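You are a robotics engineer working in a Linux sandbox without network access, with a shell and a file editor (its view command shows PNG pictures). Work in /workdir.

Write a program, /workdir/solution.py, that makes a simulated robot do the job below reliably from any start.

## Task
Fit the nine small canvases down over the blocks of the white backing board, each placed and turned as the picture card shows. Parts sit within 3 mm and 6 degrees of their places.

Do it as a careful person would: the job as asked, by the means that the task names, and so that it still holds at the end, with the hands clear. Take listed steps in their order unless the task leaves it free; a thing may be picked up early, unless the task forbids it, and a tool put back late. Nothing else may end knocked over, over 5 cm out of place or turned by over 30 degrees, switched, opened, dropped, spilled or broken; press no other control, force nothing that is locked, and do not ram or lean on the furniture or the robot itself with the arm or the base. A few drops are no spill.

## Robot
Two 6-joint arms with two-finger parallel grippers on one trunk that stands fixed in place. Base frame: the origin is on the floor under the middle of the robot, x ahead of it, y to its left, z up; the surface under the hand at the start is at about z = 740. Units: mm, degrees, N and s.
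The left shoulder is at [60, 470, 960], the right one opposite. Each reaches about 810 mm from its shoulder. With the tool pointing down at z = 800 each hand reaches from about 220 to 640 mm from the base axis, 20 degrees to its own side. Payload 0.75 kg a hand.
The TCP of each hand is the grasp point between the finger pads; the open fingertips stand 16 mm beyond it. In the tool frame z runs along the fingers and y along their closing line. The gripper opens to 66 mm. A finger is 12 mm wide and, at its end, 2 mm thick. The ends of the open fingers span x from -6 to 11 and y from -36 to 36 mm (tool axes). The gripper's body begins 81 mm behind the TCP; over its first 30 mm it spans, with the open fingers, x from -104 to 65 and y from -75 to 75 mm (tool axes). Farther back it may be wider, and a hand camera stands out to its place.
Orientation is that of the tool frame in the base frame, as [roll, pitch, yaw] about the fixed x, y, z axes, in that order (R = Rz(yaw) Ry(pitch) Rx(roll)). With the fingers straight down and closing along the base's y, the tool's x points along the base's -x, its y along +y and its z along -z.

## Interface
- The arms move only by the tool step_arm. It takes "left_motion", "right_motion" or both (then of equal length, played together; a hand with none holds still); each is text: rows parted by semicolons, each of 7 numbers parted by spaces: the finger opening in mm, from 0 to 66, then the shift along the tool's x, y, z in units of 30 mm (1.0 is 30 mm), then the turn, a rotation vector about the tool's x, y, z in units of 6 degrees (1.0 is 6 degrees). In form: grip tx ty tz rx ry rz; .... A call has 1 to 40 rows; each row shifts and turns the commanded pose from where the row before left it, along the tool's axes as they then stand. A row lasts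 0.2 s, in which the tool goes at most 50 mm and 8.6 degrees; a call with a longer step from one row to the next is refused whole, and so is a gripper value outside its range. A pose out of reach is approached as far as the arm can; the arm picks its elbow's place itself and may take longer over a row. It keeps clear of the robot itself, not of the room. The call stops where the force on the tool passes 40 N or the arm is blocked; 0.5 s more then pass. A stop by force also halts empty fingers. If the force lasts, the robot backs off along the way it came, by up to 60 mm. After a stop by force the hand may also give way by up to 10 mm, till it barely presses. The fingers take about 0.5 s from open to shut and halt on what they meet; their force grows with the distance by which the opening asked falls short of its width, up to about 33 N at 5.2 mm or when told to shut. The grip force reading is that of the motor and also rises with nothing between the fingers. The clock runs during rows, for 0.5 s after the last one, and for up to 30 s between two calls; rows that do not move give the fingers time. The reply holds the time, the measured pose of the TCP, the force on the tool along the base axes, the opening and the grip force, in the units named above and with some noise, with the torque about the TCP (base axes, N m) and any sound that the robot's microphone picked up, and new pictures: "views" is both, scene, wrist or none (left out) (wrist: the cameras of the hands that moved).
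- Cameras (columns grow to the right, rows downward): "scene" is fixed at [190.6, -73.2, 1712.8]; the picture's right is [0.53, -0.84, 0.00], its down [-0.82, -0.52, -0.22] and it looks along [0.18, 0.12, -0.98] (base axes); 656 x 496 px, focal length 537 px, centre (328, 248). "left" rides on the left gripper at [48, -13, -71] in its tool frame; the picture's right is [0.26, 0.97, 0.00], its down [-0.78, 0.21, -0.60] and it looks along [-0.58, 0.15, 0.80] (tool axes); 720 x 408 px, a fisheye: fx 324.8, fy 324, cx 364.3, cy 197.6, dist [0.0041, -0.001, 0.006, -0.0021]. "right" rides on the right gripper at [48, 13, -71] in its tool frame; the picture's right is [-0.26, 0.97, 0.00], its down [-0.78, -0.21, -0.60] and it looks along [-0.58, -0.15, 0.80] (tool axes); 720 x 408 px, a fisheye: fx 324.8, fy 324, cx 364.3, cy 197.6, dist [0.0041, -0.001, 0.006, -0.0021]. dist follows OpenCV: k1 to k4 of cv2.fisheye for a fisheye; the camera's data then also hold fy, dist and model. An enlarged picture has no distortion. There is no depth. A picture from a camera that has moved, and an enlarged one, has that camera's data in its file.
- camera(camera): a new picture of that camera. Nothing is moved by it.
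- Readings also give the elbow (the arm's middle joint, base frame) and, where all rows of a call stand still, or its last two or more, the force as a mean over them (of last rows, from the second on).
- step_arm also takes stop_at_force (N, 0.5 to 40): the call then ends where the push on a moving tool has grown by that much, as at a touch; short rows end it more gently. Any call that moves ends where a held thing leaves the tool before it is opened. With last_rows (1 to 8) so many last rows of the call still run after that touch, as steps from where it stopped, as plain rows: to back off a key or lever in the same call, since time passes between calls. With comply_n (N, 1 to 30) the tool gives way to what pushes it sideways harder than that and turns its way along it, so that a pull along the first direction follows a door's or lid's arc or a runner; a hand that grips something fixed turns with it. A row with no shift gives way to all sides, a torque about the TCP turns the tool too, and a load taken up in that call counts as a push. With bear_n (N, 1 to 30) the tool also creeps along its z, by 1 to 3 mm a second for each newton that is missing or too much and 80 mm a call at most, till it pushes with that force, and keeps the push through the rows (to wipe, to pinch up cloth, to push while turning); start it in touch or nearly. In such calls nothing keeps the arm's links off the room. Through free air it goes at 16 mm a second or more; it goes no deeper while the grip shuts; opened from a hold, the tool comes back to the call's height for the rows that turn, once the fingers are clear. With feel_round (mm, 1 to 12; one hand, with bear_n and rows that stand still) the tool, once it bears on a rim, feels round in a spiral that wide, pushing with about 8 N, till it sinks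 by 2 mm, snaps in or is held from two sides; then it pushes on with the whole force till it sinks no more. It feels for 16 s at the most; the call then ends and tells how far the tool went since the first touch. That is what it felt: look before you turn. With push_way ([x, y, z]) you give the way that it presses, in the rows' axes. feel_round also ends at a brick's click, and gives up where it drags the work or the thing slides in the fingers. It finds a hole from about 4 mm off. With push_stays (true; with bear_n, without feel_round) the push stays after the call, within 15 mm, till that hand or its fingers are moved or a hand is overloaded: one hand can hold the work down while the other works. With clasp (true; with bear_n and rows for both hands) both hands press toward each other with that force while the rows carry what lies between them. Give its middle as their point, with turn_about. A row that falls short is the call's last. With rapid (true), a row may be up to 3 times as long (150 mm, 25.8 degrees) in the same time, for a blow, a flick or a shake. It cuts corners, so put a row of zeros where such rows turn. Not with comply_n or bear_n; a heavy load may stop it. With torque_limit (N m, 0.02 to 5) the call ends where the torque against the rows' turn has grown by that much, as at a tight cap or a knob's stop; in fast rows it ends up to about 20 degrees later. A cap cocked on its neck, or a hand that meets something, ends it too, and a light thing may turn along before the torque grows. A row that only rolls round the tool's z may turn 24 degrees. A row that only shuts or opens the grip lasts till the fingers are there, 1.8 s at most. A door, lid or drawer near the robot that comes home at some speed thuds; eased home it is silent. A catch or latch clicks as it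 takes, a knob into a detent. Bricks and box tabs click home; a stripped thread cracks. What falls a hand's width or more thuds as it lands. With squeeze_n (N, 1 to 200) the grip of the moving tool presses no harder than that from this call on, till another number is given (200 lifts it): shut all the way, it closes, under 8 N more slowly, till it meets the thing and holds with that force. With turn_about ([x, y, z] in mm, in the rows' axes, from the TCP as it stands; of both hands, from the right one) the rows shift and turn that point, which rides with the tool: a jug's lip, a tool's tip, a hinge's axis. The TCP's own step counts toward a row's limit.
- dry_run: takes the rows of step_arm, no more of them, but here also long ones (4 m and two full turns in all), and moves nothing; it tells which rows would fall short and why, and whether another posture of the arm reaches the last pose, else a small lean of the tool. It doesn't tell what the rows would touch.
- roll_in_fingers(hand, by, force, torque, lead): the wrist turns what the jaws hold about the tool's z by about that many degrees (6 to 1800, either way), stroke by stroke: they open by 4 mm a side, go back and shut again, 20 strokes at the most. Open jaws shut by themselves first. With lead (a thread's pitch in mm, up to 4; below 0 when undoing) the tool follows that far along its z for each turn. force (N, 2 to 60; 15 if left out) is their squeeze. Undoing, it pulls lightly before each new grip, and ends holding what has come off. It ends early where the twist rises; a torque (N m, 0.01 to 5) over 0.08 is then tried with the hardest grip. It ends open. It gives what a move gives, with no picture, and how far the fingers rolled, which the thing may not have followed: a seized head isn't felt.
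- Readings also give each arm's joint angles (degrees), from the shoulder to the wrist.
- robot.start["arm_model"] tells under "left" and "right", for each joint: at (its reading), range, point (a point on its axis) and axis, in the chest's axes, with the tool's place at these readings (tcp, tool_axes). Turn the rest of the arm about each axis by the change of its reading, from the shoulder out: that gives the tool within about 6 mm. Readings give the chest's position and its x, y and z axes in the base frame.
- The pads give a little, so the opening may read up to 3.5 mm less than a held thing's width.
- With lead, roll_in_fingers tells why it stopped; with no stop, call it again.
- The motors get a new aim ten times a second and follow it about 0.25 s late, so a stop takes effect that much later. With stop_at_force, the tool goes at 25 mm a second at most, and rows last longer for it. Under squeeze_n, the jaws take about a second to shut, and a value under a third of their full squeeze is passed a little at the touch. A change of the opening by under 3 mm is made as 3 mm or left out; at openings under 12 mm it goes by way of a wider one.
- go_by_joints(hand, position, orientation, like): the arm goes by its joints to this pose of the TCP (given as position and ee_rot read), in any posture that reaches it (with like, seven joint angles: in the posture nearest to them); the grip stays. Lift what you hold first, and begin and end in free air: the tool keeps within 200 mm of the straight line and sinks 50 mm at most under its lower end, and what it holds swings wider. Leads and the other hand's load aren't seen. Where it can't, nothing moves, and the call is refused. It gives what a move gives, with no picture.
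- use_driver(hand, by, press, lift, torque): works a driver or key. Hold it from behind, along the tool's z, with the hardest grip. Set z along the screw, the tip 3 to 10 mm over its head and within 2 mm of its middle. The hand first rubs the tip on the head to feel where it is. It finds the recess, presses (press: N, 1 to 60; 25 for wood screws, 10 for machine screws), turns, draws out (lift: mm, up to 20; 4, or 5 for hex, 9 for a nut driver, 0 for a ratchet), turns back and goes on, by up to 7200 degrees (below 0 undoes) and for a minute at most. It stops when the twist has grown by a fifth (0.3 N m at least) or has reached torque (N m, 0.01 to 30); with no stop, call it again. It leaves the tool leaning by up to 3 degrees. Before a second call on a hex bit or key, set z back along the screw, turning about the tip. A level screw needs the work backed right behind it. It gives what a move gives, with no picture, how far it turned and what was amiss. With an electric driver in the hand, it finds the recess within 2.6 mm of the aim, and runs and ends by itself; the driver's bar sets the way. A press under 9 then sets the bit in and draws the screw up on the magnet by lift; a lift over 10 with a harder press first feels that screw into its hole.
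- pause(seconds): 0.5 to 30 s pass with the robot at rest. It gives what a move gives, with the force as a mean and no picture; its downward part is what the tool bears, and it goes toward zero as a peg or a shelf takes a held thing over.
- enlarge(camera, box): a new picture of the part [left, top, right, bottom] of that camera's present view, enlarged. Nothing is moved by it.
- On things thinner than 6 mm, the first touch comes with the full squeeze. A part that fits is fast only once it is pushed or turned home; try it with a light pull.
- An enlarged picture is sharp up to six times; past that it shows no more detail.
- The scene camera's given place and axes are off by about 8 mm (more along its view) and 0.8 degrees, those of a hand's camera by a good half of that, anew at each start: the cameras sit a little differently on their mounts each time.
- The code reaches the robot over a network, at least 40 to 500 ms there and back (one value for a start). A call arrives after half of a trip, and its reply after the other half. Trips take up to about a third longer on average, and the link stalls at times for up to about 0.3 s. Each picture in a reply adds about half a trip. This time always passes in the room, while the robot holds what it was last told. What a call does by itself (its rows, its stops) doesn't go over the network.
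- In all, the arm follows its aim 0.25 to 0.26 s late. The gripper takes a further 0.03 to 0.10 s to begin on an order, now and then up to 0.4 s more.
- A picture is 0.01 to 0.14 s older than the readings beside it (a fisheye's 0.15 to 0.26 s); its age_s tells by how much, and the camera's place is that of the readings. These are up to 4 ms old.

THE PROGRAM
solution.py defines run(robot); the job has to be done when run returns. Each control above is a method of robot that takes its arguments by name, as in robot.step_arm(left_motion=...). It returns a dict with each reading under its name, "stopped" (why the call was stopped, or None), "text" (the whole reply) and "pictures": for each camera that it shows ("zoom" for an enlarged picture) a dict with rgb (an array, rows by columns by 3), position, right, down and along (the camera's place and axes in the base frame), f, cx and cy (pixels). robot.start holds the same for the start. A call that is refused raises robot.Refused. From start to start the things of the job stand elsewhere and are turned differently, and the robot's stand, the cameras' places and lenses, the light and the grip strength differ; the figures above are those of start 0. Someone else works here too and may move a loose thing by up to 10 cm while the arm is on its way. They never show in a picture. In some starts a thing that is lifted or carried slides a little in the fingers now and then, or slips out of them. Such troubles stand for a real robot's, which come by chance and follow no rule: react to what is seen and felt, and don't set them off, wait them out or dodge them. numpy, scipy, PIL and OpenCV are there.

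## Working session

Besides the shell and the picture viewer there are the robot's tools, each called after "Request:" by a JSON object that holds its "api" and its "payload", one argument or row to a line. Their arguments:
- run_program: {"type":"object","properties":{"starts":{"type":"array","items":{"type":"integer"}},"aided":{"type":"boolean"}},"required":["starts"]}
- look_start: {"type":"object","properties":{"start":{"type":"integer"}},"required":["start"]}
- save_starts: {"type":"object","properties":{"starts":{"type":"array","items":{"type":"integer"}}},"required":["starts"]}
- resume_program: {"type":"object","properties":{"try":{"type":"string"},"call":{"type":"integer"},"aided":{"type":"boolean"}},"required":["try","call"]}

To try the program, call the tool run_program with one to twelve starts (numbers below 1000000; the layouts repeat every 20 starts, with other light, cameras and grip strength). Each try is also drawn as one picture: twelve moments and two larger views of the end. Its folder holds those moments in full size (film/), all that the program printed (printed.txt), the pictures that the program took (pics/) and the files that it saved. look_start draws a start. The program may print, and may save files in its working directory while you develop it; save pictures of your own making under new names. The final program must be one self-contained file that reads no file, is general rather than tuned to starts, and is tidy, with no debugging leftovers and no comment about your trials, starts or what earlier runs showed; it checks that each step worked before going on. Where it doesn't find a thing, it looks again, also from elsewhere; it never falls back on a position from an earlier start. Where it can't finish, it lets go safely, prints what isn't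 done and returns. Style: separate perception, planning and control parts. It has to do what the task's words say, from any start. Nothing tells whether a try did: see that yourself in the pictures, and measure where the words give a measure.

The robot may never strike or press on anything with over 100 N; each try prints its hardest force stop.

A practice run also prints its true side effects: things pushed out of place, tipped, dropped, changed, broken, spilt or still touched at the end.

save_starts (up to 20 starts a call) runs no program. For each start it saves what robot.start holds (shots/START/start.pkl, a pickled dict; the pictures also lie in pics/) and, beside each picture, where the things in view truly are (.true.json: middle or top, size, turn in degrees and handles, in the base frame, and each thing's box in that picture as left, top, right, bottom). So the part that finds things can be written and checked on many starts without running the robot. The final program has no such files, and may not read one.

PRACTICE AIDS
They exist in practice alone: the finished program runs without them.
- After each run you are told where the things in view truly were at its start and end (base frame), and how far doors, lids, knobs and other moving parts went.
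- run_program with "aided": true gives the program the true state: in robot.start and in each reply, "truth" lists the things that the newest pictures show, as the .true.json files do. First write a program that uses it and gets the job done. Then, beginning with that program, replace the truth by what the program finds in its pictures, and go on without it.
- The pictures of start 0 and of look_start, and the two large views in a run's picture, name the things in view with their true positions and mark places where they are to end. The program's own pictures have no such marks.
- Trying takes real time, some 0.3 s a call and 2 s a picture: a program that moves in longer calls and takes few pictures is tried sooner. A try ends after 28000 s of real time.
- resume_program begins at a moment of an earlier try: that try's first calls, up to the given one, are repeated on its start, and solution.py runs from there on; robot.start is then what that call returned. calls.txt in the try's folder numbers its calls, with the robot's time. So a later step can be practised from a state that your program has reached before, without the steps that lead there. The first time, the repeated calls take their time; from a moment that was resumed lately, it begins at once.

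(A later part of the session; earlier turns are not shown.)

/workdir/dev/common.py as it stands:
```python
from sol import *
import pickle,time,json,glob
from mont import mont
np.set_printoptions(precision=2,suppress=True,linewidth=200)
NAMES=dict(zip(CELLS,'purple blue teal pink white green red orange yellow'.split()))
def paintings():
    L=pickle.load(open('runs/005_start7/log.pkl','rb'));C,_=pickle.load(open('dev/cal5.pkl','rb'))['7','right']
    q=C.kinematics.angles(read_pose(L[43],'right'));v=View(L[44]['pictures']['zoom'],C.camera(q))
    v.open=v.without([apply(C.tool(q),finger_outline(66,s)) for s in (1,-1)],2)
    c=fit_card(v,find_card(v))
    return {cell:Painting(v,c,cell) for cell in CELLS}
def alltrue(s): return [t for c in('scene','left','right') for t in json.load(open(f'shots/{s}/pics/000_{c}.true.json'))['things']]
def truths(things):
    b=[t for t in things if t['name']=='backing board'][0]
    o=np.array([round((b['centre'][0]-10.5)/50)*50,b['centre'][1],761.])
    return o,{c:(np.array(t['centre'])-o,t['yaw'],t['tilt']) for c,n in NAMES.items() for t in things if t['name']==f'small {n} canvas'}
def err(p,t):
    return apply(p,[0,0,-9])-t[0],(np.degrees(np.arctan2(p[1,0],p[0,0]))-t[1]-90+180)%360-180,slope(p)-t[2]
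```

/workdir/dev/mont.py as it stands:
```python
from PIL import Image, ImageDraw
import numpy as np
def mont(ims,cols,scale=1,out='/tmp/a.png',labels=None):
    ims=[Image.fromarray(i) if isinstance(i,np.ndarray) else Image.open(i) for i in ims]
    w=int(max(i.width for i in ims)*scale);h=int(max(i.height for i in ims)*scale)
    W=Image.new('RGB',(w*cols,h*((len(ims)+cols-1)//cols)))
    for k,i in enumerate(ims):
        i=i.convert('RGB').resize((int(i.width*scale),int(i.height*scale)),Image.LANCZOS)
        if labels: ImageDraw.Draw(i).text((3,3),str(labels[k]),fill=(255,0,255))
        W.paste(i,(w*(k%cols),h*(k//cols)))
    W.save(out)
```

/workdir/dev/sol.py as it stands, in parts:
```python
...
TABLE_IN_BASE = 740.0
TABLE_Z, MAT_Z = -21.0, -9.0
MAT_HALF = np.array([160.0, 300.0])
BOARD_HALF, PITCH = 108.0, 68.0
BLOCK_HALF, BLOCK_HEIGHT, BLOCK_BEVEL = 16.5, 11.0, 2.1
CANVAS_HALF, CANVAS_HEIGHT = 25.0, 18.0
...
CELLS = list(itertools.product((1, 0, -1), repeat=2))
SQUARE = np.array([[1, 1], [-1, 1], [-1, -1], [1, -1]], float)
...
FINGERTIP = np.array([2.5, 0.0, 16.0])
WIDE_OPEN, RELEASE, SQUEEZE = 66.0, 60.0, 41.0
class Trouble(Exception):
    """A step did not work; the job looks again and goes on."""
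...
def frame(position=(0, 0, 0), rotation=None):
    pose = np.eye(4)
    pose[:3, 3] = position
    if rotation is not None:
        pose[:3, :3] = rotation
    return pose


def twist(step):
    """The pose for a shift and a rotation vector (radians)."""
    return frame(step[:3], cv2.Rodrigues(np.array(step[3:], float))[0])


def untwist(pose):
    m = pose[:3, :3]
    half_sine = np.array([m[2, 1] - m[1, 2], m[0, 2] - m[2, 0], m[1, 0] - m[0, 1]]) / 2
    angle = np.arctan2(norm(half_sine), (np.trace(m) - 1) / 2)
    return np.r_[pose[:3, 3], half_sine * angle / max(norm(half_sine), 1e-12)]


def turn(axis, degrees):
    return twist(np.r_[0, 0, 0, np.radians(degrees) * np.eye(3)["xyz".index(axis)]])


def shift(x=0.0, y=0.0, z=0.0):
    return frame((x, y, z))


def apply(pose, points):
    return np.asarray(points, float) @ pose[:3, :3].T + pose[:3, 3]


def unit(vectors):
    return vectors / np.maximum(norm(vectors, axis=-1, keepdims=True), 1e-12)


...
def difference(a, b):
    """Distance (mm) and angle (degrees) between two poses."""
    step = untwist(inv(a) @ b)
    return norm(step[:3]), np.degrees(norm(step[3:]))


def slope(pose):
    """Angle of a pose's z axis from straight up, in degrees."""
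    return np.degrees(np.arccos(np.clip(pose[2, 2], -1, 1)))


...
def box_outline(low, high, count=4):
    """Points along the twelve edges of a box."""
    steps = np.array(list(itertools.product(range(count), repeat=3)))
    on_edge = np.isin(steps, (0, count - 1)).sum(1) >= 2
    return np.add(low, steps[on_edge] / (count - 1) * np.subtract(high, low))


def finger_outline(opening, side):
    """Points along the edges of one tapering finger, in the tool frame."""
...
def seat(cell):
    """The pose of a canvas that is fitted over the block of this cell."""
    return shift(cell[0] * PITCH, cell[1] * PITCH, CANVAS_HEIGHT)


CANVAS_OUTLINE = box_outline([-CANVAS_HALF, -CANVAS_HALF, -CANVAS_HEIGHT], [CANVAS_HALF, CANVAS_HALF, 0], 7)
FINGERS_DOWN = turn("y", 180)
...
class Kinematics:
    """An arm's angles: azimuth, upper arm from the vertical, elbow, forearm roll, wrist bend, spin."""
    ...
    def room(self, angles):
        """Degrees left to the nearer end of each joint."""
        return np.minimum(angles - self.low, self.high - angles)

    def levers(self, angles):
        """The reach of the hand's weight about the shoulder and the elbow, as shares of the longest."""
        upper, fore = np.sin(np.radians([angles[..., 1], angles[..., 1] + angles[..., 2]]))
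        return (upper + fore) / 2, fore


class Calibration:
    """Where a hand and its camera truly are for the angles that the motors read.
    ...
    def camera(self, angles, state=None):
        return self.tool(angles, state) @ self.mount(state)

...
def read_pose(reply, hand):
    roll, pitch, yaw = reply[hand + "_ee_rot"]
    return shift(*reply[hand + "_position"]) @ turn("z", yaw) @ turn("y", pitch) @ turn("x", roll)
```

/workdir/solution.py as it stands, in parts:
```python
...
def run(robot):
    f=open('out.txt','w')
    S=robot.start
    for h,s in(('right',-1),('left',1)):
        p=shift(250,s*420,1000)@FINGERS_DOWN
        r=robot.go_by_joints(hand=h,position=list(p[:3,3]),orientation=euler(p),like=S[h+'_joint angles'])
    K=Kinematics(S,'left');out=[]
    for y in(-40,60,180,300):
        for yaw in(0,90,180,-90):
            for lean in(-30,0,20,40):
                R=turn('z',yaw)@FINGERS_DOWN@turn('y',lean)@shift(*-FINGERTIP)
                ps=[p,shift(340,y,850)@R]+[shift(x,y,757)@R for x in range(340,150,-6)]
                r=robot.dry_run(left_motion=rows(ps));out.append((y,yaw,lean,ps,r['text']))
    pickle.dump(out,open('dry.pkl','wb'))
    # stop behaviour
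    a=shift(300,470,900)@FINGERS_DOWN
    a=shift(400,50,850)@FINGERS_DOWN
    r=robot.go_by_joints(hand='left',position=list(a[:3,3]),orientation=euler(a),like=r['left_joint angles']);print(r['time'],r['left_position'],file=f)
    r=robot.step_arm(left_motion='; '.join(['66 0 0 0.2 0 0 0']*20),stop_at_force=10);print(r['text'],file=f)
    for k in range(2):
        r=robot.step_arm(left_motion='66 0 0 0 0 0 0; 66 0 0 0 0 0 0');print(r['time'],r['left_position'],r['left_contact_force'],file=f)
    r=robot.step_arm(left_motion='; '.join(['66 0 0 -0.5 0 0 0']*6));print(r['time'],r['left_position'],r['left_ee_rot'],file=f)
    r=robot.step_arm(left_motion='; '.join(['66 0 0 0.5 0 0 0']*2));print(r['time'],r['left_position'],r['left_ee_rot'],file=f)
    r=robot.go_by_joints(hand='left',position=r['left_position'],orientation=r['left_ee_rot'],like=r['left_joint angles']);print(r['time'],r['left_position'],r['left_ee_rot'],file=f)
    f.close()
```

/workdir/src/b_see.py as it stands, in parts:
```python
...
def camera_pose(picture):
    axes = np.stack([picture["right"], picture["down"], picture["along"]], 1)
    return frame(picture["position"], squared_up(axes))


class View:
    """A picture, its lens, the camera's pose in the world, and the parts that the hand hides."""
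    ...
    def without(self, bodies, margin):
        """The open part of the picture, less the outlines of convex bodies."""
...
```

Request:
{"api": "run_program", "payload": {
  "starts": [0]
}}

```text
start 0: the program crashed; ended at 13 s after 66 calls; force stops 0; side effects: none; picture: runs/007_start0/film.png
truly, at the start (base frame, mm): small purple canvas middle [435.0, -221.0, 761.0], turned 103.0 degrees; small blue canvas middle [322.0, 348.0, 761.0], turned 85.0 degrees; small teal canvas middle [484.0, 276.0, 761.0], turned 46.0 degrees; small pink canvas middle [388.0, -106.0, 761.0], turned 163.0 degrees; small white canvas middle [515.0, 362.0, 758.0], turned -51.0 degrees; small green canvas middle [323.0, 270.0, 761.0], turned 109.0 degrees; small red canvas middle [521.0, -181.0, 761.0], turned -68.0 degrees; small orange canvas middle [300.0, -106.0, 761.0], turned 130.0 degrees; small yellow canvas middle [400.0, 260.0, 761.0], turned -85.0 degrees; thick pin middle [365.0, 436.0, 774.0], turned 90.0 degrees; thick pin middle [324.0, 435.0, 774.0], turned 90.0 degrees; thin pin middle [405.0, 476.0, 774.0], turned 90.0 degrees; thin pin middle [366.0, 475.0, 774.0], turned 90.0 degrees; thin pin middle [286.0, 435.0, 774.0], turned 90.0 degrees; backing board middle [411.0, 50.0, 762.0], turned -90.0 degrees; guide peg middle [324.0, 475.0, 765.0], turned 90.0 degrees
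truly, at the end (base frame, mm): small purple canvas middle [435.0, -221.0, 761.0], turned 103.0 degrees; small blue canvas middle [322.0, 348.0, 761.0], turned 85.0 degrees; small teal canvas middle [484.0, 276.0, 761.0], turned 46.0 degrees; small pink canvas middle [388.0, -106.0, 761.0], turned 163.0 degrees; small white canvas middle [515.0, 362.0, 758.0], turned -51.0 degrees; small green canvas middle [323.0, 270.0, 761.0], turned 109.0 degrees; small red canvas middle [521.0, -181.0, 761.0], turned -68.0 degrees; small orange canvas middle [300.0, -106.0, 761.0], turned 130.0 degrees; small yellow canvas middle [400.0, 260.0, 761.0], turned -85.0 degrees; thin pin middle [286.0, 435.0, 774.0], turned 90.0 degrees; thick pin middle [285.0, 474.0, 774.0], turned 90.0 degrees; thick pin middle [324.0, 435.0, 774.0], turned 90.0 degrees; thick pin middle [365.0, 436.0, 774.0], turned 90.0 degrees; thin pin middle [366.0, 475.0, 774.0], turned 90.0 degrees; guide peg middle [324.0, 475.0, 765.0], turned 90.0 degrees; thin pin middle [405.0, 476.0, 774.0], turned 90.0 degrees
Traceback (most recent call last):
  File "solution.py", line 280, in run
    r=robot.go_by_joints(hand='left',position=list(a[:3,3]),orientation=euler(a),like=r['left_joint angles']);print(r['time'],r['left_position'],file=f)
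                                                                                      ~^^^^^^^^^^^^^^^^^^^^^
KeyError: 'left_joint angles'
```

```bash
cd /workdir; cat > dev/t15.py <<'E'
from common import *
D=pickle.load(open('runs/007_start0/dry.pkl','rb'))
S=pickle.load(open('shots/0/start.pkl','rb'));K=Kinematics(S,'left')
print(D[0][4][:500]);print(D[20][4][:400])
import re
for y,yaw,lean,ps,t in D:
    m=re.findall(r'row[s]? (\d+)',t)
    if 'itself' in t or 'body' in t or 'robot' in t or 'trunk' in t: print(y,yaw,lean,t[:150].replace('\n',' '))
E
python3 dev/t15.py
```

```text
left hand would fall short: row 13, 14, 15, 16, 17, 18, 19, 20, 21, 22, 23, 24, 25, 26, 27, 28, 29, 30, 31, 32, 33 (row 13: the arm would meet the robot's body; short by 8.0 mm and 0.0 degrees; no clear posture reaches the last pose from here)
left hand would fall short: row 17, 18, 19, 20, 21, 22, 23, 24, 25, 26, 27, 28, 29, 30, 31, 32, 33 (row 17: the arm would meet the robot's body; short by 4.0 mm and 0.0 degrees; no clear posture reaches the last pose from here)
-40 0 -30 left hand would fall short: row 13, 14, 15, 16, 17, 18, 19, 20, 21, 22, 23, 24, 25, 26, 27, 28, 29, 30, 31, 32, 33 (row 13: the arm would meet the rob
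-40 0 0 left hand would fall short: row 26, 27, 28, 29, 30, 31, 32, 33 (row 26: the arm would meet the robot's body; short by 7.0 mm and 0.0 degrees; no clear
-40 90 0 left hand would fall short: row 20, 21, 22, 23, 24, 25, 26, 27, 28, 29, 30, 31, 32, 33 (row 20: the arm would meet the robot's body; short by 6.0 mm a
-40 90 20 left hand would fall short: row 18, 19, 20, 21, 22, 23, 24, 25, 26, 27, 28, 29, 30, 31, 32, 33 (row 18: the arm would meet the robot's body; short by 
-40 90 40 left hand would fall short: row 17, 18, 19, 20, 21, 22, 23, 24, 25, 26, 27, 28, 29, 30, 31, 32, 33 (row 17: the arm would meet the robot's body; short
-40 -90 -30 left hand would fall short: row 17, 18, 19, 20, 21, 22, 23, 24, 25, 26, 27, 28, 29, 30, 31, 32, 33 (row 17: the arm would meet the robot's body; short
-40 -90 0 left hand would fall short: row 20, 21, 22, 23, 24, 25, 26, 27, 28, 29, 30, 31, 32, 33 (row 20: the arm would meet the robot's body; short by 7.0 mm a
60 0 -30 left hand would fall short: row 13, 14, 15, 16, 17, 18, 19, 20, 21, 22, 23, 24, 25, 26, 27, 28, 29, 30, 31, 32, 33 (row 13: the arm would meet the rob
60 0 0 left hand would fall short: row 26, 27, 28, 29, 30, 31, 32, 33 (row 26: the arm would meet the robot's body; short by 8.0 mm and 0.0 degrees; no clear
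60 0 20 left hand would fall short: row 29, 30, 31, 32, 33 (row 29: the arm would meet the robot's body; short by 3.0 mm and 0.0 degrees; no clear posture rea
60 0 40 left hand would fall short: row 30, 31, 32, 33 (row 30: the arm would meet the robot's body; short by 5.0 mm and 0.0 degrees; no clear posture reaches
60 90 -30 left hand would fall short: row 17, 18, 19, 20, 21, 22, 23, 24, 25, 26, 27, 28, 29, 30, 31, 32, 33 (row 17: the arm would meet the robot's body; short
60 90 0 left hand would fall short: row 20, 21, 22, 23, 24, 25, 26, 27, 28, 29, 30, 31, 32, 33 (row 20: the arm would meet the robot's body; short by 6.0 mm a
60 90 20 left hand would fall short: row 18, 19, 20, 21, 22, 23, 24, 25, 26, 27, 28, 29, 30, 31, 32, 33 (row 18: the arm would meet the robot's body; short by 
60 90 40 left hand would fall short: row 17, 18, 19, 20, 21, 22, 23, 24, 25, 26, 27, 28, 29, 30, 31, 32, 33 (row 17: the arm would meet the robot's body; short
60 -90 -30 left hand would fall short: row 17, 18, 19, 20, 21, 22, 23, 24, 25, 26, 27, 28, 29, 30, 31, 32, 33 (row 17: the arm would meet the robot's body; short
60 -90 0 left hand would fall short: row 20, 21, 22, 23, 24, 25, 26, 27, 28, 29, 30, 31, 32, 33 (row 20: the arm would meet the robot's body; short by 7.0 mm a
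60 -90 20 left hand would fall short: row 18, 19, 20, 21, 22, 23, 24, 25, 26, 27, 28, 29, 30, 31, 32, 33 (row 18: the arm would meet the robot's body; short by 
180 0 -30 left hand would fall short: row 13, 14, 15, 16, 17, 18, 19, 20, 21, 22, 23, 24, 25, 26, 27, 28, 29, 30, 31, 32, 33 (row 13: the arm would meet the rob
180 0 0 left hand would fall short: row 26, 27, 28, 29, 30, 31, 32, 33 (row 26: the arm would meet the robot's body; short by 8.0 mm and 0.0 degrees; no clear
180 0 20 left hand would fall short: row 30, 31, 32, 33 (row 30: the arm would meet the robot's body; short by 9.0 mm and 0.0 degrees; no clear posture reaches
180 0 40 left hand would fall short: row 30, 31, 32, 33 (row 30: the arm would meet the robot's body; short by 5.0 mm and 0.0 degrees; no clear posture reaches
180 90 -30 left hand would fall short: row 17, 18, 19, 20, 21, 22, 23, 24, 25, 26, 27, 28, 29, 30, 31, 32, 33 (row 17: the arm would meet the robot's body; short
180 90 0 left hand would fall short: row 20, 21, 22, 23, 24, 25, 26, 27, 28, 29, 30, 31, 32, 33 (row 20: the arm would meet the robot's body; short by 6.0 mm a
180 90 20 left hand would fall short: row 18, 19, 20, 21, 22, 23, 24, 25, 26, 27, 28, 29, 30, 31, 32, 33 (row 18: the arm would meet the robot's body; short by 
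180 90 40 left hand would fall short: row 17, 18, 19, 20, 21, 22, 23, 24, 25, 26, 27, 28, 29, 30, 31, 32, 33 (row 17: the arm would meet the robot's body; short
180 -90 -30 left hand would fall short: row 17, 18, 19, 20, 21, 22, 23, 24, 25, 26, 27, 28, 29, 30, 31, 32, 33 (row 17: the arm would meet the robot's body; short
180 -90 0 left hand would fall short: row 20, 21, 22, 23, 24, 25, 26, 27, 28, 29, 30, 31, 32, 33 (row 20: the arm would meet the robot's body; short by 7.0 mm a
180 -90 20 left hand would fall short: row 18, 19, 20, 21, 22, 23, 24, 25, 26, 27, 28, 29, 30, 31, 32, 33 (row 18: the arm would meet the robot's body; short by 
180 -90 40 left hand would fall short: row 17, 18, 19, 20, 21, 22, 23, 24, 25, 26, 27, 28, 29, 30, 31, 32, 33 (row 17: the arm would meet the robot's body; short
300 0 -30 left hand would fall short: row 13, 14, 15, 16, 17, 18, 19, 20, 21, 22, 23, 24, 25, 26, 27, 28, 29, 30, 31, 32, 33 (row 13: the arm would meet the rob
300 0 0 left hand would fall short: row 26, 27, 28, 29, 30, 31, 32, 33 (row 26: the arm would meet the robot's body; short by 8.0 mm and 0.0 degrees; no clear
300 0 20 left hand would fall short: row 29, 30, 31, 32, 33 (row 29: the arm would meet the robot's body; short by 3.0 mm and 0.0 degrees; no clear posture rea
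300 0 40 left hand would fall short: row 30, 31, 32, 33 (row 30: the arm would meet the robot's body; short by 6.0 mm and 0.0 degrees; no clear posture reaches
300 90 -30 left hand would fall short: row 17, 18, 19, 20, 21, 22, 23, 24, 25, 26, 27, 28, 29, 30, 31, 32, 33 (row 17: the arm would meet the robot's body; short
300 90 0 left hand would fall short: row 20, 21, 22, 23, 24, 25, 26, 27, 28, 29, 30, 31, 32, 33 (row 20: the arm would meet the robot's body; short by 6.0 mm a
300 90 20 left hand would fall short: row 18, 19, 20, 21, 22, 23, 24, 25, 26, 27, 28, 29, 30, 31, 32, 33 (row 18: the arm would meet the robot's body; short by 
300 90 40 left hand would fall short: row 17, 18, 19, 20, 21, 22, 23, 24, 25, 26, 27, 28, 29, 30, 31, 32, 33 (row 17: the arm would meet the robot's body; short
300 -90 -30 left hand would fall short: row 17, 18, 19, 20, 21, 22, 23, 24, 25, 26, 27, 28, 29, 30, 31, 32, 33 (row 17: the arm would meet the robot's body; short
300 -90 0 left hand would fall short: row 20, 21, 22, 23, 24, 25, 26, 27, 28, 29, 30, 31, 32, 33 (row 20: the arm would meet the robot's body; short by 7.0 mm a
300 -90 20 left hand would fall short: row 18, 19, 20, 21, 22, 23, 24, 25, 26, 27, 28, 29, 30, 31, 32, 33 (row 18: the arm would meet the robot's body; short by 
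300 -90 40 left hand would fall short: row 17, 18, 19, 20, 21, 22, 23, 24, 25, 26, 27, 28, 29, 30, 31, 32, 33 (row 17: the arm would meet the robot's body; short
```

```bash
cd /workdir; python3 - <<'E'
s=open('solution.py').read()
a=s.index("    K=Kinematics(S,'left');out=[]");b=s.index("    # stop behaviour")
s=s[:a]+s[b:]
open('solution.py','w').write(s)
E
```

```text
(no output)
```

Request:
{"api": "run_program", "payload": {
  "starts": [0]
}}

```text
start 0: the program ran to its end; ended at 16 s after 9 calls; force stops 0; side effects: none; picture: runs/008_start0/film.png
truly, at the start (base frame, mm): small purple canvas middle [435.0, -221.0, 761.0], turned 103.0 degrees; small blue canvas middle [322.0, 348.0, 761.0], turned 85.0 degrees; small teal canvas middle [484.0, 276.0, 761.0], turned 46.0 degrees; small pink canvas middle [388.0, -106.0, 761.0], turned 163.0 degrees; small white canvas middle [515.0, 362.0, 758.0], turned -51.0 degrees; small green canvas middle [323.0, 270.0, 761.0], turned 109.0 degrees; small red canvas middle [521.0, -181.0, 761.0], turned -68.0 degrees; small orange canvas middle [300.0, -106.0, 761.0], turned 130.0 degrees; small yellow canvas middle [400.0, 260.0, 761.0], turned -85.0 degrees; thick pin middle [365.0, 436.0, 774.0], turned 90.0 degrees; thick pin middle [324.0, 435.0, 774.0], turned 90.0 degrees; thin pin middle [405.0, 476.0, 774.0], turned 90.0 degrees; thin pin middle [366.0, 475.0, 774.0], turned 90.0 degrees; thin pin middle [286.0, 435.0, 774.0], turned 90.0 degrees; backing board middle [411.0, 50.0, 762.0], turned -90.0 degrees; guide peg middle [324.0, 475.0, 765.0], turned 90.0 degrees
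truly, at the end (base frame, mm): small purple canvas middle [435.0, -221.0, 761.0], turned 103.0 degrees; small blue canvas middle [322.0, 348.0, 761.0], turned 85.0 degrees; small teal canvas middle [484.0, 276.0, 761.0], turned 46.0 degrees; small pink canvas middle [388.0, -106.0, 761.0], turned 163.0 degrees; small white canvas middle [515.0, 362.0, 758.0], turned -51.0 degrees; small green canvas middle [323.0, 270.0, 761.0], turned 109.0 degrees; small red canvas middle [521.0, -181.0, 761.0], turned -68.0 degrees; small orange canvas middle [300.0, -106.0, 761.0], turned 130.0 degrees; small yellow canvas middle [400.0, 260.0, 761.0], turned -85.0 degrees; backing board middle [410.0, 50.0, 762.0], turned -90.0 degrees; blue lesson board middle [400.0, 50.0, 749.0], turned -90.0 degrees; folded paint shirt middle [380.0, -385.0, 771.0], turned -89.0 degrees; folded paint shirt middle [390.0, -381.0, 750.0], turned -91.0 degrees; picture card middle [696.0, 79.0, 873.0], turned -85.0 degrees; thick pin middle [365.0, 436.0, 774.0], turned 90.0 degrees; thick pin middle [324.0, 435.0, 774.0], turned 90.0 degrees
```

```bash
cd /workdir; cat runs/008_start0/out.txt | grep -v '^right\|^chest'
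```

```text
6.0 [397.6, 55.5, 843.5]
time: 9.9
left_position: [400.7, 51.0, 779.9]
left_ee_rot: [-179.9, 0.0, 180.0]
left_contact_force: [2.3, -3.4, 0.9]
left_ft_torque: [-0.2, -0.16, 0.01]
left_grip_width: 65.9
left_grasp_force: 0.1
left_joint angles: [50.9, 50.1, 0.0, 65.0, 0.1, 64.8, 50.8]
left_elbow: [229.0, 261.9, 1107.2]
left joints allow a turn about the tool's z of: [220.0, -120.0]
stopped in row 14 (left hand): the force on the tool changed by as much as was asked; the commanded pose now lies on the row's line, as far along as the tool got
11.0 [400.7, 51.1, 779.9] [2.8, -3.8, 0.7]
12.0 [400.6, 51.1, 779.9] [2.1, -3.5, 1.3]
13.9 [398.2, 54.0, 851.9] [178.6, -1.3, -179.9]
14.9 [400.9, 50.6, 842.4] [-180.0, -0.1, -179.9]
15.8 [400.0, 51.6, 838.9] [179.8, -0.4, -179.9]
```

```bash
cd /workdir; cat > src/d_plan.py <<'E'


# ------------------------------------------------------------------------ planning

BODY = np.vstack([box_outline(low, high) for low, high in (
    ([-35, -80, -116], [35, 80, -76]), ([30, -38, -116], [70, 38, -66]),
    ([-96, -26, -150], [-35, 26, -89]), ([-108, -26, -150], [-96, 26, -99]), ([-40, -40, -240], [40, 40, -116]))])
TRUNK_FRONT = 168.0         # in the base frame
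CRUISE_Z = 35.0             # of the lowest point of a hand and its load on the way
APPROACH = 40.0             # from a grasp back to where the hand takes its look


def hand_outline(opening):
    return np.vstack([finger_outline(opening, 1), finger_outline(opening, -1), BODY])


class Boxes:
    """Solid boxes, each given as a pose and its lowest and highest corner in that frame."""

    def __init__(self, boxes):
        self.into = np.array([inv(pose @ shift(*np.add(low, high) / 2)) for pose, low, high in boxes])
        self.half = np.array([np.subtract(high, low) / 2 for _, low, high in boxes])

    def distance(self, points):
        """From the nearest of the points to the nearest box; below zero inside one."""
        beyond = abs(self.into[:, :3, :3] @ points.T + self.into[:, :3, 3:]) - self.half[..., None]
        return float((norm(np.maximum(beyond, 0), axis=1) + np.minimum(beyond.max(1), 0)).min())


class Table:
    """What is known of the things on the table, in the world frame."""

    GROUND = [(np.eye(4), [-900, -900, -200], [900, 900, TABLE_Z]), (np.eye(4), [*-MAT_HALF, -50], [*MAT_HALF, MAT_Z])]
    OTHER_THINGS = Boxes([(turn("z", angle), [-500, MAT_HALF[1] + beyond, -50], [500, 900, height])
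                          for angle in (0, 180) for beyond, height in ((20, 15), (60, 55), (125, 125))])

    def __init__(self, base, ring):
        self.base = base
        self.ring = turn("z", ring)
        self.seats = {cell: self.ring @ seat(cell) for cell in CELLS}
        self.card = None
        self.canvases = {}

    def standing(self, but=None):
        """Everything that rises above the mat."""
        boxes = [(np.eye(4), [-BOARD_HALF, -BOARD_HALF, -50], [BOARD_HALF, BOARD_HALF, 0]),
                 (self.ring, [BOARD_HALF, -12, -50], [BOARD_HALF + 22, 12, -2]),
                 (self.base, [-200, -600, 0], [TRUNK_FRONT, 600, 1300])]
        boxes += [(shift(*corner * (BOARD_HALF - 9)), [-19, -19, -50], [19, 19, -2]) for corner in SQUARE]
        boxes += [(pose, [-BLOCK_HALF, -BLOCK_HALF, -50], [BLOCK_HALF, BLOCK_HALF, BLOCK_HEIGHT - CANVAS_HEIGHT])
                  for pose in self.seats.values()]
        boxes += [(pose, CANVAS_OUTLINE.min(0), CANVAS_OUTLINE.max(0))
                  for cell, pose in self.canvases.items() if cell != but]
        if self.card is None:
            return boxes + [(shift(MAT_HALF[0] + 10), [0, -500, -50], [400, 500, 260])]
        return boxes + [(self.card, [-250, -175, -250], [130, 255, 0])]

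    def obstacles(self, but=None):
        return Boxes(self.GROUND + self.standing(but))

    def is_fitted(self, cell):
        if cell not in self.canvases:
            return False
        off = untwist(inv(self.seats[cell]) @ self.canvases[cell])
        return norm(off[:2]) < 2.5 and abs(off[2]) < 2.0 and np.degrees(norm(off[3:])) < 4.5


def grasp_choices():
    """Tool poses in a canvas's frame that pinch two of its sides, and how awkward each is."""
    grasps, costs = [], []
    for side, lean, along, shallow in itertools.product((0, 90, 180, 270), range(-24, 41, 8), (0, -13, 13), (0, 1)):
        depth = 13 - 6.5 * abs(np.sin(np.radians(lean))) - 4 * shallow
        if depth > 6.5:
            grasps.append(turn("z", side) @ shift(along, 0, -depth) @ FINGERS_DOWN @ turn("y", lean)
                          @ shift(*-FINGERTIP))
            costs.append((lean / (22 if lean > 0 else 16)) ** 2 + 0.8 * (along != 0) + 3.0 * shallow)
    return np.array(grasps), np.array(costs)


def resting_places():
    """Poses on the mat where a canvas can wait to be taken anew."""
    places = [(14 - MAT_HALF[0], y) for y in range(-120, 121, 30)]
    places += itertools.product((-140, -105, -70, -35, 0, 40, 80), (-220, -185, -150, 150, 185, 220))
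    return np.array([shift(x, y, MAT_Z + CANVAS_HEIGHT) @ turn("z", angle)
                     for x, y in places for angle in range(0, 360, 15)])


def strain(arm, tools):
    """A cost for joints near their ends; infinite out of reach."""
    least, easy = np.array([5, 2.2, 2, 8, 2, 6]), np.array([5, 4, 8, 10, 10, 10])
    spare = (arm.kinematics.room(arm.calibration.angles(tools)) - least) / easy
    return np.where(spare.min(-1) < 0, np.inf, 1.5 * (np.maximum(1 - spare, 0) ** 2).sum(-1))


def cheapest(costs, extra, tries=200):
    """The index with the least cost, and that cost; extra(index) is a share that is slow to work out."""
    best, least = None, np.inf
    for index in np.argsort(costs)[:tries]:
        if costs[index] >= least:
            break
        total = costs[index] + extra(index)
        if total < least:
            best, least = index, total
    return best, least


@dataclass
class Hold:
    arm: "Arm"
    cell: tuple
    grasp: np.ndarray       # the tool's pose in the canvas's frame


class Planner:
    """Chooses which hand takes which canvas how, and whether it must be set down on the way."""

    GRASPS, GRASP_COSTS = grasp_choices()
    RESTS = resting_places()
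    OUTLINES = {opening: hand_outline(opening) for opening in (WIDE_OPEN, RELEASE)}

    def __init__(self, arms, table):
        self.arms, self.table = arms, table
        self.failures = []

    def choices(self, cell):
        """Every way to hold a canvas, with its cost; ways that have failed cost more."""
        holds = [Hold(arm, cell, grasp) for arm in self.arms for grasp in self.GRASPS]
        costs = np.tile(self.GRASP_COSTS, len(self.arms))
        for failed in self.failures:
            costs = costs + [2.0 * (hold.arm is failed.arm and cell == failed.cell
                                    and difference(hold.grasp, failed.grasp)[1] < 12) for hold in holds]
        return holds, costs

    def strains(self, holds, poses):
        """The strain of each hold on a canvas at one pose, or at each of several."""
        costs = np.empty(poses.shape[:-2] + (len(holds),))
        for arm in self.arms:
            own = [k for k, hold in enumerate(holds) if hold.arm is arm]
            if own:
                tools = poses[..., None, :, :] @ np.array([holds[k].grasp for k in own])
                costs[..., own] = np.maximum(strain(arm, tools), strain(arm, shift(z=APPROACH) @ tools))
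        return costs

    def crowding(self, hold, pose, opening, obstacles):
        """A cost for coming near other things on the way to and from a hold; infinite if it would touch."""
        outline = apply(pose @ hold.grasp, self.OUTLINES[opening])
        ways = np.array([np.zeros(3), 12 * pose[:3, 2], APPROACH * pose[:3, 2], [0, 0, 15]])
        gap = obstacles.distance((outline + ways[:, None]).reshape(-1, 3))
        if gap < 1.0:
            return np.inf
        return 0.5 * max(4 - gap, 0) ** 2 + 0.5 * max(5 - Table.OTHER_THINGS.distance(outline), 0)

    def cost(self, hold, pose, opening):
        return self.strains([hold], pose)[0] + self.crowding(hold, pose, opening, self.table.obstacles(hold.cell))

    def all_costs(self, holds, costs, pose, opening):
        obstacles = self.table.obstacles(holds[0].cell)
        costs = costs + self.strains(holds, pose)
        return np.array([cost + self.crowding(hold, pose, opening, obstacles) if cost < np.inf else cost
                         for hold, cost in zip(holds, costs)])

    def destination(self, holds, costs):
        """The best of these holds and where it is to take the canvas: its seat, or else a resting place."""
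        cell = holds[0].cell
        direct = self.all_costs(holds, costs, self.table.seats[cell], RELEASE)
        if direct.min() < 9:
            return holds[direct.argmin()], self.table.seats[cell]
        next_holds, next_costs = self.choices(cell)
        next_costs = self.all_costs(next_holds, next_costs, self.table.seats[cell], RELEASE)
        (holds, costs), (next_holds, next_costs), best_direct = (
            possible(holds, costs), possible(next_holds, next_costs), holds[direct.argmin()])
        if not holds or not next_holds:
            return (best_direct, self.table.seats[cell]) if direct.min() < np.inf else None
        putting = costs + self.strains(holds, self.RESTS)
        taking = next_costs + self.strains(next_holds, self.RESTS)
        second_rest = 30 + norm(self.RESTS[:, :2, 3] + [MAT_HALF[0], 0], axis=1) / 20
        obstacles, standing = self.table.obstacles(cell), Boxes(self.table.standing(cell))
        chosen = {}
        bounds = putting.min(1) + np.minimum(taking.min(1), second_rest)

        def rest_crowding(index):
            rest = self.RESTS[index]
            gap = standing.distance(apply(rest, CANVAS_OUTLINE))
            if gap < 6:
                return np.inf
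            chosen[index], put = cheapest(
                putting[index], lambda k: self.crowding(holds[k], rest, RELEASE, obstacles), 12)
            take = cheapest(taking[index], lambda k: self.crowding(next_holds[k], rest, WIDE_OPEN, obstacles), 12)[1]
            return put + min(take, second_rest[index]) - bounds[index] + 0.15 * max(14 - gap, 0)

        index, least = cheapest(bounds, rest_crowding, len(bounds))
        if direct.min() < least + 5:
            return best_direct, self.table.seats[cell]
        return None if index is None else (holds[chosen[index]], self.RESTS[index])

    def next_move(self, cells):
        """A hold on one of these canvases and its destination; the seats hardest to reach come first."""
        def ease(cell):
            holds, costs = self.choices(cell)
            failures = sum(failed.cell == cell for failed in self.failures)
            return failures // 2, -(costs + self.strains(holds, self.table.seats[cell])).min()

        for cell in sorted(cells, key=ease):
            holds, costs = self.choices(cell)
            move = self.destination(holds, self.all_costs(holds, costs, self.table.canvases[cell], WIDE_OPEN))
            if move:
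                return move
        return None


def possible(holds, costs):
    return [hold for hold, cost in zip(holds, costs) if cost < np.inf], costs[costs < np.inf]


def sweep(calibration, start, goal, stride):
    """Tool poses that take the fingertips along a straight line, easing in and out."""
    ends = calibration.angles(np.array([start, goal]))
    tips = np.array([apply(start, FINGERTIP), apply(goal, FINGERTIP)])
    turning = abs(ends[1] - ends[0])[[0, 3, 5]].max() + slope(inv(start) @ goal)
    count = int(1.5 * max(norm(tips[1] - tips[0]) / stride, turning / 7.5)) + 1
    shares = (1 - np.cos(np.pi * np.arange(1, count + 1) / count)) / 2
    poses = [calibration.tool(ends[0] + share * (ends[1] - ends[0])) for share in shares]
    return [shift(*tips[0] + share * (tips[1] - tips[0]) - apply(pose, FINGERTIP)) @ pose
            for share, pose in zip(shares, poses)]


def route(arm, goal, outline, obstacles):
    """Tool poses that go straight up, across at a clear height, and down to the goal."""
    def gap(pose):
        return obstacles.distance(apply(pose, outline))

    start, best, best_score = arm.tool, None, -np.inf
    for back, higher in itertools.product((0, 60, 120, -60), (0, 30, 80)):
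        first, last = (shift(z=max(CRUISE_Z + higher - apply(pose, outline)[:, 2].min(), 0)) @ pose
                       for pose in (start, goal))
        stops = [start, first, shift(-back) @ first, shift(-back) @ last, last, goal]
        legs = [sweep(arm.calibration, a, b, 36) if a is not b and difference(a, b)[0] > 0.01 else []
                for a, b in zip(stops, stops[1:])]
        poses = sum(legs, []) or [goal]
        angles = arm.calibration.angles(np.array(poses))
        if arm.kinematics.room(angles).min() < -0.5 or abs(np.diff(angles, axis=0)).max(initial=0) > 40:
            continue
        score = min(map(gap, sum(legs[1:4], [first]))) - min(10, gap(first) - 1, gap(last) - 1)
        if score >= 0:
            return poses
        if score > best_score:
            best, best_score = poses, score
    if best_score < -6:
        raise Trouble(f"no clear way for the {arm.hand} hand")
    return best


def viewpoint(arm, obstacles, place, distance, tilt, spin=0.0, through=FINGERTIP):
    """A tool pose whose camera sees a place past a point of the tool, from the arm's side; None if there is none.

    The line of sight leans from the vertical by the tilt, or by more where the reach needs it.
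    """
    eye = arm.calibration.mount()[:3, 3]
    sight = unit(np.subtract(through, eye))
    across = unit(np.cross(sight, [1, 0, 0]))
    aim = inv(frame(eye + distance * sight, np.stack([np.cross(across, sight), across, sight], 1)))
    away = np.subtract(place, arm.shoulder)
    heading = np.degrees(np.arctan2(away[1], away[0]))
    for more, aside in itertools.product((0, 8, 16, 24, 32, -8), (0, 30, -30)):
        tool = shift(*place) @ turn("z", heading + aside) @ turn("y", -tilt - more) @ turn("z", spin) @ FINGERS_DOWN @ aim
        outline = apply(tool, Planner.OUTLINES[WIDE_OPEN])
        if strain(arm, tool) < 1 and min(obstacles.distance(outline), Table.OTHER_THINGS.distance(outline)) > 25:
            return tool
    return None
E
cat > src/e_control.py <<'E'


# ------------------------------------------------------------------------- control

class Slack:
    """How far a joint's command must lead its reading before the joint moves, either way."""

    def __init__(self, kinematics):
        self.kinematics = kinematics
        self.learned = np.zeros((2, 6))

    def leads(self, angles):
        """For falling and for rising angles; lifting the arm takes most."""
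        lifting = 2.7 * self.kinematics.levers(angles)[0]
        return self.learned + [[-0.15, -lifting, -0.6, -0.2, -0.25, -0.22], [0.15, 0.1, 0.25, 0.2, 0.25, 0.22]]

    def commands(self, angles, path):
        """Commands that take the joints along a path, and the way that each joint went last."""
        ways, commands = np.zeros(6), []
        for wanted in path:
            moving = abs(wanted - angles) > [0.04, 0.05, 0.06, 0.1, 0.1, 0.4]
            ways = np.where(moving, np.sign(wanted - angles), ways)
            angles = np.where(moving, wanted, angles)
            falling, rising = self.leads(angles)
            commands.append(angles + (falling + rising) / 2 + ways * (rising - falling) / 2)
        return commands, ways

    def learn(self, ways, short_by):
        self.learned += 0.6 * np.clip(short_by, -0.4, 0.4) * [ways < 0, ways > 0]
        self.learned = np.clip(self.learned, -0.8, 0.8)


def rows_between(poses, opening):
    """The rows of step_arm that lead through these poses."""
    rows = []
    for start, end in zip(poses, poses[1:]):
        distance, angle = difference(start, end)
        parts = int(max(distance / 48, angle / 8.3)) + 1
        step = untwist(inv(start) @ end) / parts
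        stops = [twist(k * step) for k in range(parts + 1)]
        for a, b in zip(stops, stops[1:]):
            row = untwist(inv(a) @ b)
            rows.append(" ".join(f"{value:.5f}" for value in (opening, *row[:3] / 30, *np.degrees(row[3:]) / 6)))
    return rows


class Arm:
    """One arm with its gripper and camera. Poses given to it are true tool poses in the world."""

    def __init__(self, robot, hand):
        self.robot, self.hand = robot, hand
        self.kinematics = Kinematics(robot.start, hand)
        self.slack = Slack(self.kinematics)
        self.calibration = None
        self.opening = WIDE_OPEN
        self.home = shift(250, np.sign(self.kinematics.shoulder[1]) * 420, TABLE_IN_BASE + 260) @ FINGERS_DOWN
        self.take(robot.start)
        self.command = read_pose(robot.start, hand)

    def take(self, reply):
        self.reply = reply
        self.angles = self.kinematics.angles(read_pose(reply, self.hand))
        self.width = reply[self.hand + "_grip_width"]

    def locate(self, base):
        """Starts a new calibration from the pose of the robot's base in the world."""
        start = self.robot.start
        mount = inv(read_pose(start, self.hand)) @ camera_pose(start["pictures"][self.hand])
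        self.calibration = Calibration(self.kinematics, mount, base)
        self.shoulder = apply(base, self.kinematics.shoulder)

    @property
    def tool(self):
        return self.calibration.tool(self.angles)

    def set_command(self, pose):
        """Goes by the joints to a pose of the base frame; afterwards the command is known exactly."""
        m = pose[:3, :3]
        orientation = np.degrees([np.arctan2(m[2, 1], m[2, 2]), -np.arcsin(m[2, 0]), np.arctan2(m[1, 0], m[0, 0])])
        self.take(self.robot.go_by_joints(hand=self.hand, position=pose[:3, 3].tolist(),
                                          orientation=orientation.tolist(),
                                          like=self.reply[self.hand + "_joint angles"]))
        self.command = pose

    def play(self, commands):
        """Runs through commands of the base frame, and waits a moment at the last."""
        rows = rows_between([self.command, *commands, commands[-1]], self.opening)
        for first in range(0, len(rows), 40):
            self.take(self.robot.step_arm(**{self.hand + "_motion": "; ".join(rows[first:first + 40])}))
            if self.reply["stopped"]:
                reason = self.reply["stopped"]
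                self.set_command(self.resting_command())
                raise Trouble(f"the {self.hand} arm stopped: {reason}")
        self.command = commands[-1]

    def resting_command(self):
        """The command under which the arm stays where it is and presses on nothing."""
        return self.kinematics.pose(self.slack.commands(self.angles, [self.angles])[0][0])

    def follow(self, tools, touching=False):
        path = self.calibration.angles(np.array(tools))
        commands, ways = self.slack.commands(self.angles, [*path[:1], *path])
        self.play([self.kinematics.pose(command) for command in commands])
        if not touching:
            self.slack.learn(ways, path[-1] - self.angles)

    def glide(self, goal, touching=False):
        """Slowly and straight."""
        self.follow(sweep(self.calibration, self.tool, goal, 10), touching)

    def miss(self, goal, point):
        """How far a point of the tool is from where the goal puts it."""
        return apply(self.tool, point) - apply(goal, point)

    def settle(self, goal, point, within):
        """Glides to the goal and corrects till that point is within so many mm of it, along each axis."""
        self.glide(goal)
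        for _ in range(4):
            if (abs(self.miss(goal, point)) < within).all():
                return
            self.follow([goal])

    def grip(self, opening):
        """Moves the fingers, with the arm at ease."""
        self.play([self.resting_command()])
        self.opening = opening
        self.play([self.command] * 3)

    def view(self, picture=None):
        """What the hand's camera shows, without the fingers."""
        picture = picture or self.robot.camera(camera=self.hand)["pictures"][self.hand]
        view = View(picture, self.calibration.camera(self.angles))
        tool = self.tool
        view.open = view.without([apply(tool, finger_outline(self.width, side)) for side in (1, -1)], 2)
        return view
E
```

```text
(no output)
```

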